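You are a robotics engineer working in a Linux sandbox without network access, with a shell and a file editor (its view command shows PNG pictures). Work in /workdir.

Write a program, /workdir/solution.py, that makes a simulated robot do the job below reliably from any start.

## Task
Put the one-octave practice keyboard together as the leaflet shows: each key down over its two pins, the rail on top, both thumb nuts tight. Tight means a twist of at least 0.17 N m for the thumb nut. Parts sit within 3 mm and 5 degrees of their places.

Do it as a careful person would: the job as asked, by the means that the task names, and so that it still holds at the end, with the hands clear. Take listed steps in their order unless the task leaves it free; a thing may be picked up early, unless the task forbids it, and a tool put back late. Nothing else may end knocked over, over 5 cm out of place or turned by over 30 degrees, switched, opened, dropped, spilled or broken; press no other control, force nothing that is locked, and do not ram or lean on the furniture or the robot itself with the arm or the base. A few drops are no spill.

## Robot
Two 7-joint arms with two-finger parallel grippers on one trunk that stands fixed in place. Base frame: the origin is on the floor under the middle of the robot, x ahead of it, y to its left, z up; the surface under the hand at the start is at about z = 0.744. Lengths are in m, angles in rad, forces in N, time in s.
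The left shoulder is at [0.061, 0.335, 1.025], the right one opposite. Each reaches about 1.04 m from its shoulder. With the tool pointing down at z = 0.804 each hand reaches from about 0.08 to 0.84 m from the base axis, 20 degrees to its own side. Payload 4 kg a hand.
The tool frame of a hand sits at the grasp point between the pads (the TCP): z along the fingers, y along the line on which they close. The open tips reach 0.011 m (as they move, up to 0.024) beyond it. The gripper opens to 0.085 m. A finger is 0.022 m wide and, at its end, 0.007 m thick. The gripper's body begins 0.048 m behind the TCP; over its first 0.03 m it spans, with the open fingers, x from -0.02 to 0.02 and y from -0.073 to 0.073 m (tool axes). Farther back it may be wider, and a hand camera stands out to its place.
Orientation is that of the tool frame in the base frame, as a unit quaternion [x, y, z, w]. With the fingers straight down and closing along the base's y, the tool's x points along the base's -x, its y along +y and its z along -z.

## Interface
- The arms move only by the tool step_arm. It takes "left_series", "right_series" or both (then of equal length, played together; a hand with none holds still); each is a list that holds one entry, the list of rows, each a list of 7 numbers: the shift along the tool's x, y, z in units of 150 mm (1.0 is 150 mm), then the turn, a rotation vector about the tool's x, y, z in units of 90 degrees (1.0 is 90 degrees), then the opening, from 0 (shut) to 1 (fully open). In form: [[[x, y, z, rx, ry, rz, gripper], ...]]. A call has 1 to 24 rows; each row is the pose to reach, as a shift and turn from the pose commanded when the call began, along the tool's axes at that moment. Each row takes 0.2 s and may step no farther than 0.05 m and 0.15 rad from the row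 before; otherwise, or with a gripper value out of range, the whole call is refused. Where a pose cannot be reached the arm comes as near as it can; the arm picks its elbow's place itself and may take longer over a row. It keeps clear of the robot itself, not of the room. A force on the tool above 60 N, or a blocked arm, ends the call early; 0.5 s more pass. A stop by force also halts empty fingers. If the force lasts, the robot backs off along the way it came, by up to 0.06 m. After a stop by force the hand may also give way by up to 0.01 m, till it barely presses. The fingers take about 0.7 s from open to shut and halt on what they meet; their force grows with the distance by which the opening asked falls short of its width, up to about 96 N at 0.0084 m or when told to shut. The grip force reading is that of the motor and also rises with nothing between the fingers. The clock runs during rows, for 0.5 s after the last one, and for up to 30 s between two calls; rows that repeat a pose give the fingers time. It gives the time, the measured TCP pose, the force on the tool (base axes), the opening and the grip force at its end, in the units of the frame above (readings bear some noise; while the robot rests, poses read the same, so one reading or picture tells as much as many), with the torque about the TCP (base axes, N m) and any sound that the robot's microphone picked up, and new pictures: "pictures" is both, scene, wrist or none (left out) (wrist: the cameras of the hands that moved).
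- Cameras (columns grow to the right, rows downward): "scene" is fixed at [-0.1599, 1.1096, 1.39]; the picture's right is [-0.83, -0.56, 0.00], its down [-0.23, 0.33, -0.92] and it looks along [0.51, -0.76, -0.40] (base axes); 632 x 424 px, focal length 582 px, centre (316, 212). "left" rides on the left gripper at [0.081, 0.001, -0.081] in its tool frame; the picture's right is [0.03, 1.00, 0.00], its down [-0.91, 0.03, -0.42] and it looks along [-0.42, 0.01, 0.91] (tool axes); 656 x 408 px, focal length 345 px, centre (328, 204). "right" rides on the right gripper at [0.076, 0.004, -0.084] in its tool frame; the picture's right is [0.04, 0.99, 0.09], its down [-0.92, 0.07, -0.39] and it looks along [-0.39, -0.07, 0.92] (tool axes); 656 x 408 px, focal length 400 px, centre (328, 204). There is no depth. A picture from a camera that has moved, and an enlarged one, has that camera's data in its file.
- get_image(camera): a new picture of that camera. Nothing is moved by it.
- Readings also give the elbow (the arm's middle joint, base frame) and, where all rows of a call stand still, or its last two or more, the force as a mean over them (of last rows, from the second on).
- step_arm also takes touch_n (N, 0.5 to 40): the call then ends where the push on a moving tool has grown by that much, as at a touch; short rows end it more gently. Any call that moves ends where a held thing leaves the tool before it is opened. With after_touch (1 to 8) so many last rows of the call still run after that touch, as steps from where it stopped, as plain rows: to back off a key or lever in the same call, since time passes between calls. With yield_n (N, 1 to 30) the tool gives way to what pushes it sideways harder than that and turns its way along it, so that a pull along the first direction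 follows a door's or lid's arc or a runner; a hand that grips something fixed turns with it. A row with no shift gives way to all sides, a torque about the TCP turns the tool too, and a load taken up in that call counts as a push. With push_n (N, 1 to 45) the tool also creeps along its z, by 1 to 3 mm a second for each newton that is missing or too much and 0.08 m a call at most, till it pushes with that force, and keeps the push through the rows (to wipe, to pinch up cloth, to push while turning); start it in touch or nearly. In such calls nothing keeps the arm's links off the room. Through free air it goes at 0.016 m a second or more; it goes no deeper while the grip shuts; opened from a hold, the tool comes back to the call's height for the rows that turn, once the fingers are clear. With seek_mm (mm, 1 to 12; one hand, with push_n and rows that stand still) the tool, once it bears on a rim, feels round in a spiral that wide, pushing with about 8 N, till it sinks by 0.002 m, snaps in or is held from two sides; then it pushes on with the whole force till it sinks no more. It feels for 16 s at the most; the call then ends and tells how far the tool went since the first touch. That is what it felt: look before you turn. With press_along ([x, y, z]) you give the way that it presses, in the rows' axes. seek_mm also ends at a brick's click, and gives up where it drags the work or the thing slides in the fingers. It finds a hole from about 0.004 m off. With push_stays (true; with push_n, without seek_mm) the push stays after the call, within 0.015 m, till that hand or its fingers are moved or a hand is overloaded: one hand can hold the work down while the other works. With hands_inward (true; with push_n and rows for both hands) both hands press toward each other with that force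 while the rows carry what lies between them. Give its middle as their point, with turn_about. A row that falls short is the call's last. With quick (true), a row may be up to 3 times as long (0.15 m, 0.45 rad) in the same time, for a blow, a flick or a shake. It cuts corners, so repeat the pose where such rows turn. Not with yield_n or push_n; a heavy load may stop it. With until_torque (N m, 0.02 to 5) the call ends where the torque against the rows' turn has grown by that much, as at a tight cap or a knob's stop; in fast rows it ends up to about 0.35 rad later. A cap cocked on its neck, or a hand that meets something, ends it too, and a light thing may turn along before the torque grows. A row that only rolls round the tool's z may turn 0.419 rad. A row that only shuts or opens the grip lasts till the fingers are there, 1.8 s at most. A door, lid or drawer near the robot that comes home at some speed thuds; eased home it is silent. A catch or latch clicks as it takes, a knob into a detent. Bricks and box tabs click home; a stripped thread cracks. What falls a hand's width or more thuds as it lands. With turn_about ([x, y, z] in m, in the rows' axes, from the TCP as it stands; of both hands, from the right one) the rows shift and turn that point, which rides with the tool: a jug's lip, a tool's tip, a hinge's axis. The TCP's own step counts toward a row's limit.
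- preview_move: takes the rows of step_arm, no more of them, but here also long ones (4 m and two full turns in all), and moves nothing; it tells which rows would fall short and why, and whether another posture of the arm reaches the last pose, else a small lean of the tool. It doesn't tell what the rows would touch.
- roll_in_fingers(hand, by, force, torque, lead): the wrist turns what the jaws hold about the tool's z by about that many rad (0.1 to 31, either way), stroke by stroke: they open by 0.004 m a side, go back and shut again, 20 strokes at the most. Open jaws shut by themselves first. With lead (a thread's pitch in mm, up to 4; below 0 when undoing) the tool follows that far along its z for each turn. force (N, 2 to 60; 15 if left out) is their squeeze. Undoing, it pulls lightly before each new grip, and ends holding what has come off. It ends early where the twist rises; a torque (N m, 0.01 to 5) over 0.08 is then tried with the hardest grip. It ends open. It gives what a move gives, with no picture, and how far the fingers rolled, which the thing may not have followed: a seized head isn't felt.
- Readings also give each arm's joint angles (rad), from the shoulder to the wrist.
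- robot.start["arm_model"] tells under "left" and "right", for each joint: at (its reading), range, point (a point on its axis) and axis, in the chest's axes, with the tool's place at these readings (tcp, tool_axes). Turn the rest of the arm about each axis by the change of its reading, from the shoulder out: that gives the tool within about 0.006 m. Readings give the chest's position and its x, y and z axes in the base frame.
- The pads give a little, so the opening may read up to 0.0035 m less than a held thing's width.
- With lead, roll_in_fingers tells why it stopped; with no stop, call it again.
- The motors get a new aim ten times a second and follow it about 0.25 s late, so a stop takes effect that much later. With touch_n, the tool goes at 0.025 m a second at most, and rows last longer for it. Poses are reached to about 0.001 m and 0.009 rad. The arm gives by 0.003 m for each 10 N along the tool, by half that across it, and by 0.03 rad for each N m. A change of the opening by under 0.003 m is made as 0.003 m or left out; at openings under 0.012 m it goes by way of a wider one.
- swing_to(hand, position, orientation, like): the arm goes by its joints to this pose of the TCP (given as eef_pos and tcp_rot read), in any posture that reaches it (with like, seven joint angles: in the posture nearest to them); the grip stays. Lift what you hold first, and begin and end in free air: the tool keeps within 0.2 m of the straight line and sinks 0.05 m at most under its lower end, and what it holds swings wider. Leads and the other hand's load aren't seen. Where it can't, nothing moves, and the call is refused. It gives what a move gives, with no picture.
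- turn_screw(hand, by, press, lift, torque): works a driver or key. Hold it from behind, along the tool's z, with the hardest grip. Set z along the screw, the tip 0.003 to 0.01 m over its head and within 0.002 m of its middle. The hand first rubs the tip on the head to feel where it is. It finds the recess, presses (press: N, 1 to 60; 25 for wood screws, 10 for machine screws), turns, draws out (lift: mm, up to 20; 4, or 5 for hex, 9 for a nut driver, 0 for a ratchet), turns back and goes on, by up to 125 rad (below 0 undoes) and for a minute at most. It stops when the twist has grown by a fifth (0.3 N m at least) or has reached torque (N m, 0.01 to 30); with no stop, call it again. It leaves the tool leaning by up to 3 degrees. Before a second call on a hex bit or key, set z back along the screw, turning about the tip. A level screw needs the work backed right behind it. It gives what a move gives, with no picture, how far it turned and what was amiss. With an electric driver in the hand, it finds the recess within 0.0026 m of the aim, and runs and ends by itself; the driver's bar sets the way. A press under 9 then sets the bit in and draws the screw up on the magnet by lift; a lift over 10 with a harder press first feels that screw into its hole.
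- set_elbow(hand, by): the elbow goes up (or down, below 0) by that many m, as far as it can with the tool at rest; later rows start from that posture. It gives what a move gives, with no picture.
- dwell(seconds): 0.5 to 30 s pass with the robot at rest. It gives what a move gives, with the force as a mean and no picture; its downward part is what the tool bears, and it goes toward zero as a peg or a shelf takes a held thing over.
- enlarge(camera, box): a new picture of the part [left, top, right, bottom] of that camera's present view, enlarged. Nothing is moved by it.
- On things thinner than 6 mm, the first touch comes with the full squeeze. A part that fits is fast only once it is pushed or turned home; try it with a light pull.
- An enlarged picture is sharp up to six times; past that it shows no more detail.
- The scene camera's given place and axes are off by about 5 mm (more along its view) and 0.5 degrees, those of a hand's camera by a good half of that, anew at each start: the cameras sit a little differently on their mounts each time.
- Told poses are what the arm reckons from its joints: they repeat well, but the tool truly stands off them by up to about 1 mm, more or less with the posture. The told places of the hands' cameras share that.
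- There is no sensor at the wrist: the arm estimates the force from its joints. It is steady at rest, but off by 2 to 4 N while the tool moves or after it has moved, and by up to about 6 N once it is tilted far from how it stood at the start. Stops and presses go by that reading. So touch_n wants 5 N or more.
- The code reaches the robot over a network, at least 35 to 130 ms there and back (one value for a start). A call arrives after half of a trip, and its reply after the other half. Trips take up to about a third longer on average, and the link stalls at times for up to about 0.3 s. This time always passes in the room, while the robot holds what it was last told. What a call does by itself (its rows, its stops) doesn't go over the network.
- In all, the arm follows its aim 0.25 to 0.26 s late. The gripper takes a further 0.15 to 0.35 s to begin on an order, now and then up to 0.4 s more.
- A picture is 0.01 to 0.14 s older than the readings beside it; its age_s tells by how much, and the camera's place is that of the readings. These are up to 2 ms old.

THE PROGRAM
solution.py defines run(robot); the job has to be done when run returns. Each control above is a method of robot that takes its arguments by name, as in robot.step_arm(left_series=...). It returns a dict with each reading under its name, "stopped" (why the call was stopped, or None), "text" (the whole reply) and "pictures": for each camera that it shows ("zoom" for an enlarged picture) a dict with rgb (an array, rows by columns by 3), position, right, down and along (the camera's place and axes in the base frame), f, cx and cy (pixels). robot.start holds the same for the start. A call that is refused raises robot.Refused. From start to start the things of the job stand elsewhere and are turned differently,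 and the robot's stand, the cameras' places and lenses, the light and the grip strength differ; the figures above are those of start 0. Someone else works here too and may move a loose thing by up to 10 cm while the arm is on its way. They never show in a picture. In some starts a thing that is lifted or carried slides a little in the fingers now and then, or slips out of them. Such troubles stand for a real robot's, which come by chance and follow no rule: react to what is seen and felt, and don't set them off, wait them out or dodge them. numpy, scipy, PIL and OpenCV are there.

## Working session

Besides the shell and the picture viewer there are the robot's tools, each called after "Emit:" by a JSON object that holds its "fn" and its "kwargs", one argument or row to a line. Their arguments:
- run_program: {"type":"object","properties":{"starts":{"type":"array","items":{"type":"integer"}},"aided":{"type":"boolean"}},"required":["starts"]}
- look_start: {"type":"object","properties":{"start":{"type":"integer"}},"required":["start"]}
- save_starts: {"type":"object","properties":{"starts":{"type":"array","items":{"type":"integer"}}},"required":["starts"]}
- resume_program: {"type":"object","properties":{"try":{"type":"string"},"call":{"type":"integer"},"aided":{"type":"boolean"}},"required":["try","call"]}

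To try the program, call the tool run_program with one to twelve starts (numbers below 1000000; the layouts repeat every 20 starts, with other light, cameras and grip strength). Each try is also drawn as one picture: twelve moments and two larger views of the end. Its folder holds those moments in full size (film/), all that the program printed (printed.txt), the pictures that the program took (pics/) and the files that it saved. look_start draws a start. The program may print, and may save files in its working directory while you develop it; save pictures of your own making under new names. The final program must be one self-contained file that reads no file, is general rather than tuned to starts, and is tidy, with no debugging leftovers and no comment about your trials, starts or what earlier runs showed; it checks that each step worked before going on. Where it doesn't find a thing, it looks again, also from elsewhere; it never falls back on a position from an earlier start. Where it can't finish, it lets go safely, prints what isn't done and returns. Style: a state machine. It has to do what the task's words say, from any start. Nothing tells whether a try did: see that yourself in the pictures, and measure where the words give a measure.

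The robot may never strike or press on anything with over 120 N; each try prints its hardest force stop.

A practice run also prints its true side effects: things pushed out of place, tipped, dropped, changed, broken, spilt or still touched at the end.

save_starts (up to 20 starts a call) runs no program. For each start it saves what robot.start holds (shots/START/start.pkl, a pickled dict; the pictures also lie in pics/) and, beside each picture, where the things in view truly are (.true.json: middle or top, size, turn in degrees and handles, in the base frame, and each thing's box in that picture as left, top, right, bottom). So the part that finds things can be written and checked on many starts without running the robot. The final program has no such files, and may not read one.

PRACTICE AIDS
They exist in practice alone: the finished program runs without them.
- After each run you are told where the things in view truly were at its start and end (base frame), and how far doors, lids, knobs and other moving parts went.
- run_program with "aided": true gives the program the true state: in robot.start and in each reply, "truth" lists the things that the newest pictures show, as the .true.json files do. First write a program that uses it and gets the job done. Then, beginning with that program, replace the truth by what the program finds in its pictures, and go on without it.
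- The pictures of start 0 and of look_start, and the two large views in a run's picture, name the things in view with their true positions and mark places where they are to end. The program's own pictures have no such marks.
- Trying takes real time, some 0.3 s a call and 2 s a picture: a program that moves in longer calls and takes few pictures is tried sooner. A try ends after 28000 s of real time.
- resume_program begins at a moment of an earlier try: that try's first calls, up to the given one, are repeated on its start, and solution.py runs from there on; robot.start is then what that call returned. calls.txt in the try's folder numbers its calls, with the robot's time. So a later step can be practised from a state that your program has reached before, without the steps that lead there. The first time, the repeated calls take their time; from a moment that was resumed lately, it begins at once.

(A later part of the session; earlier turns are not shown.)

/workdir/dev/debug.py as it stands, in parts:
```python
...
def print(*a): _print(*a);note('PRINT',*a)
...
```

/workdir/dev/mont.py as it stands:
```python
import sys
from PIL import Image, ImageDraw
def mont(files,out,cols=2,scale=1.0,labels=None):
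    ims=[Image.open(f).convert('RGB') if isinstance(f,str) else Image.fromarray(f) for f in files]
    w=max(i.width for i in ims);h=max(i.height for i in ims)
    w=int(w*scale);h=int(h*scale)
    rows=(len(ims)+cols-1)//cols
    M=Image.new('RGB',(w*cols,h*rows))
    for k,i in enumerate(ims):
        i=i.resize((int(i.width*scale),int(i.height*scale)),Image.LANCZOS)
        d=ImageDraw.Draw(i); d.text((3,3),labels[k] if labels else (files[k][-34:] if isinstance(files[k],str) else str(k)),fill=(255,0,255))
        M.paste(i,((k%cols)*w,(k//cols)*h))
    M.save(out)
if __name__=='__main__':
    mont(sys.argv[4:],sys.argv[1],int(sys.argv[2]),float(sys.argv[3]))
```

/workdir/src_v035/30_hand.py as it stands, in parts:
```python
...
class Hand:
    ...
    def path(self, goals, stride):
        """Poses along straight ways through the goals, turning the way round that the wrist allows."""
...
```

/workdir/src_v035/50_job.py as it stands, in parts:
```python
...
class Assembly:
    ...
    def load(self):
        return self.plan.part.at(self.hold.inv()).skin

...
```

View /workdir/runs/040_start507/film.png

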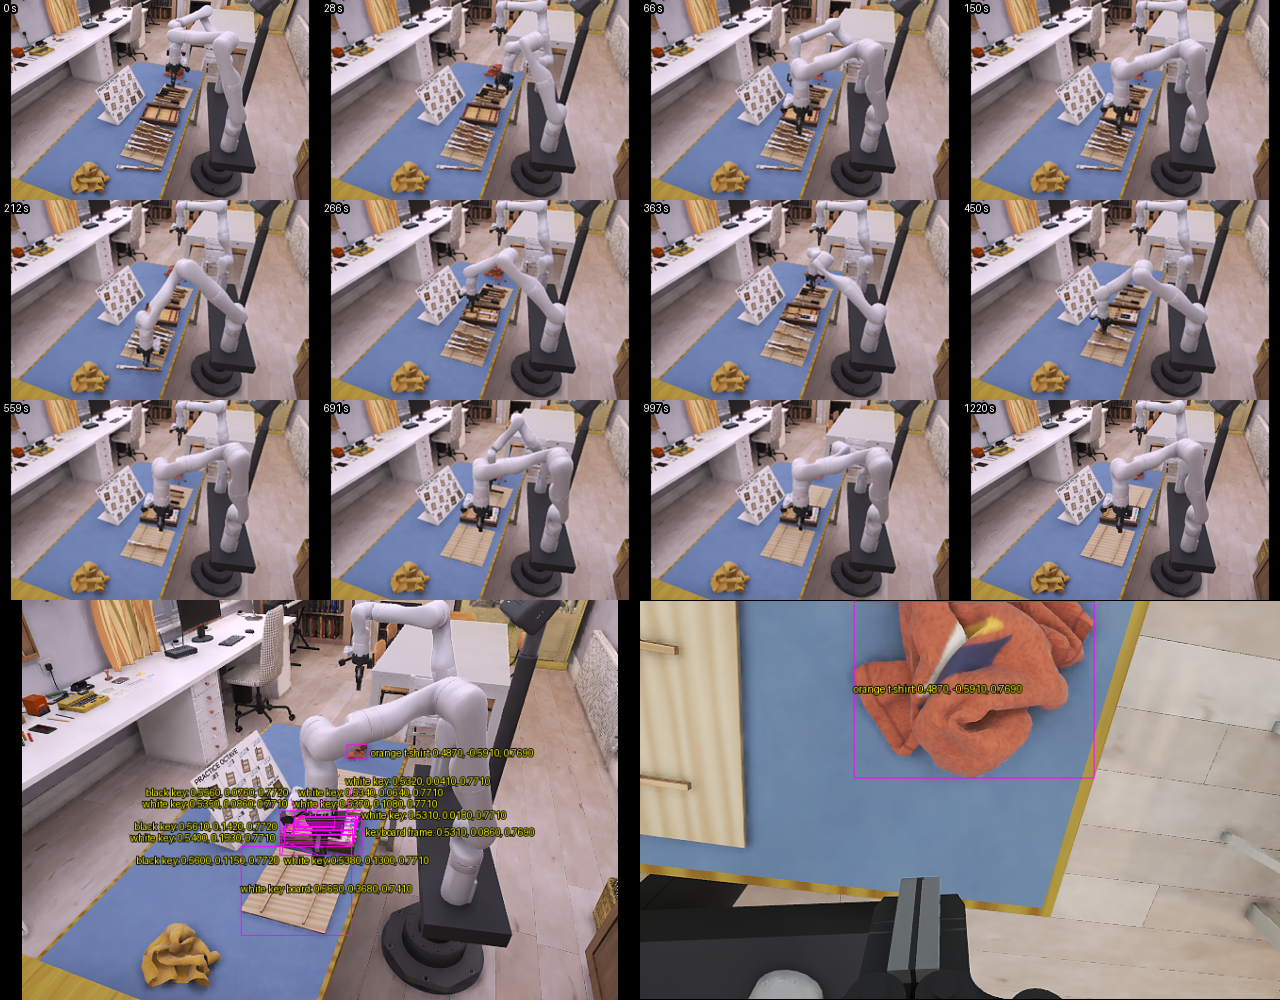

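```bash
cd /workdir; python - <<'E'
import glob,sys,json,numpy as np
sys.path.insert(0,'dev')
from mont import mont
fr={502:(.524,.026,-89),503:(.43,.097,-94),507:(.531,.086,-94),509:(.585,.049,-74),513:(.566,.094,-82),516:(.443,.074,-80),518:(.499,.048,-100),505:(.478,.184,-68)}
F=[]
for s,(x,y,a) in fr.items():
    stud=np.array([x+.09*np.cos(np.radians(a)),y+.09*np.sin(np.radians(a)),.81])
    best=None
    for f in sorted(glob.glob(f'runs/040_start{s}/pics/*_right.png')):
        j=json.load(open(f[:-4]+'.json'))
        flat={k:v for k,v in j.items() if isinstance(v,list) and len(v)==3}
        p=np.array(next(v for k,v in flat.items() if 'pos' in k));al=np.array(next(v for k,v in flat.items() if 'along' in k or 'look' in k or 'forw' in k))
        d=stud-p
        if np.linalg.norm(d)<.2 and d@al/np.linalg.norm(d)>.97: best=f
    F.append(best)
print(F);mont(F,'pics/a.png',3,0.8)
E
```

```text
['runs/040_start502/pics/493_right.png', 'runs/040_start503/pics/487_right.png', 'runs/040_start507/pics/459_right.png', 'runs/040_start509/pics/454_right.png', 'runs/040_start513/pics/513_right.png', 'runs/040_start516/pics/471_right.png', 'runs/040_start518/pics/476_right.png', 'runs/040_start505/pics/538_right.png']
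```

View /workdir/pics/a.png

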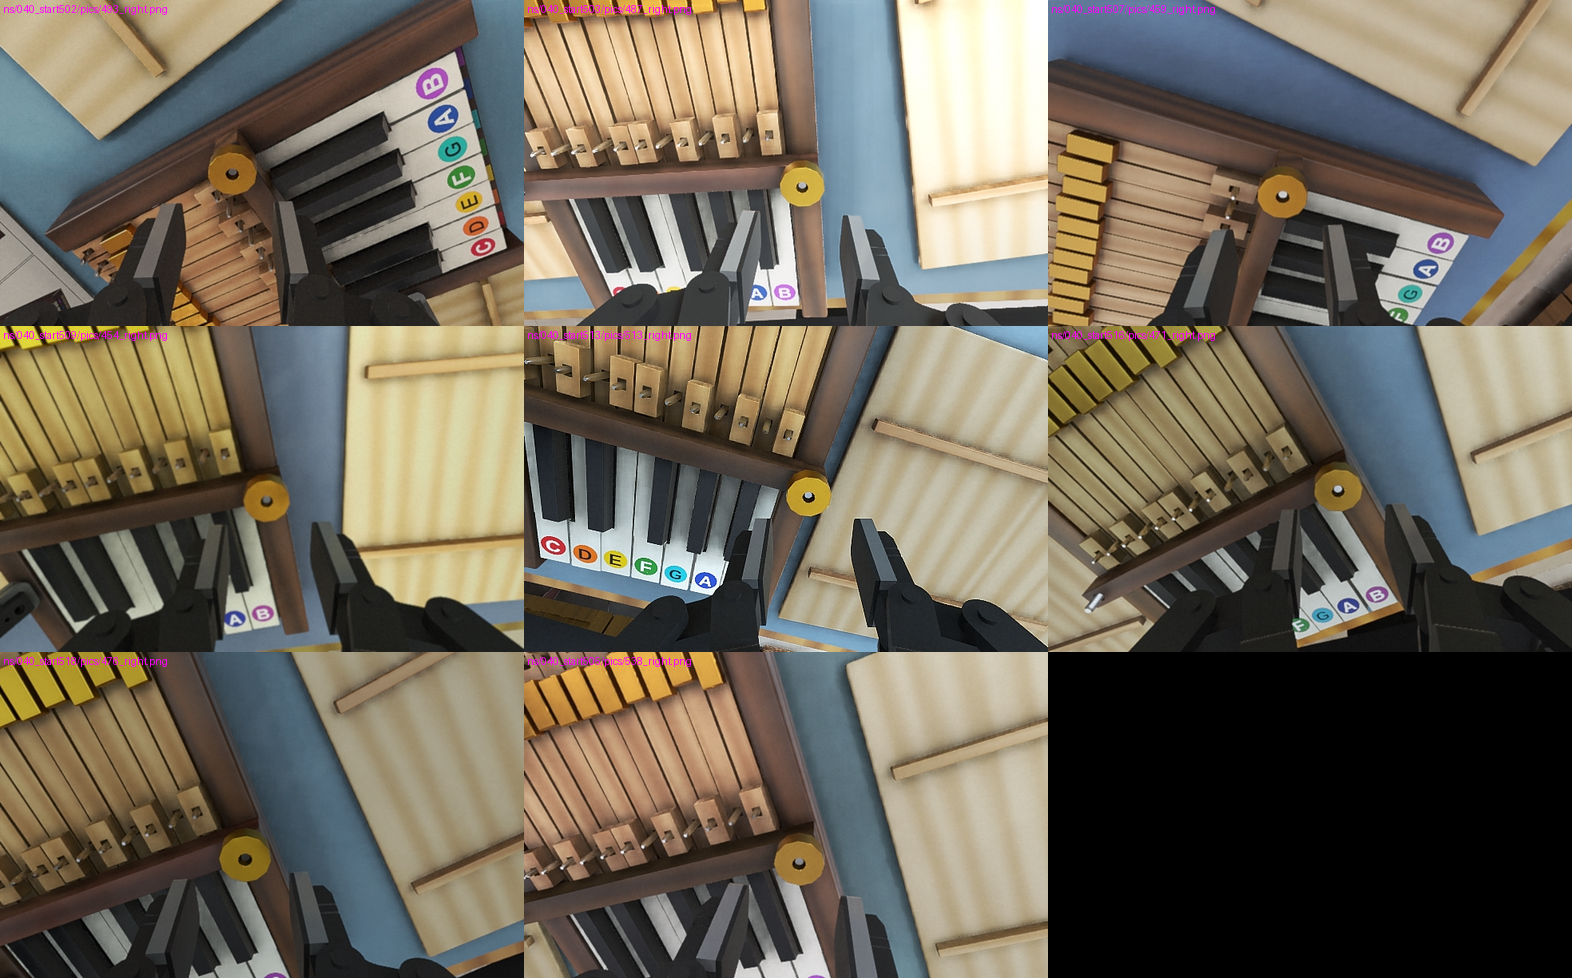

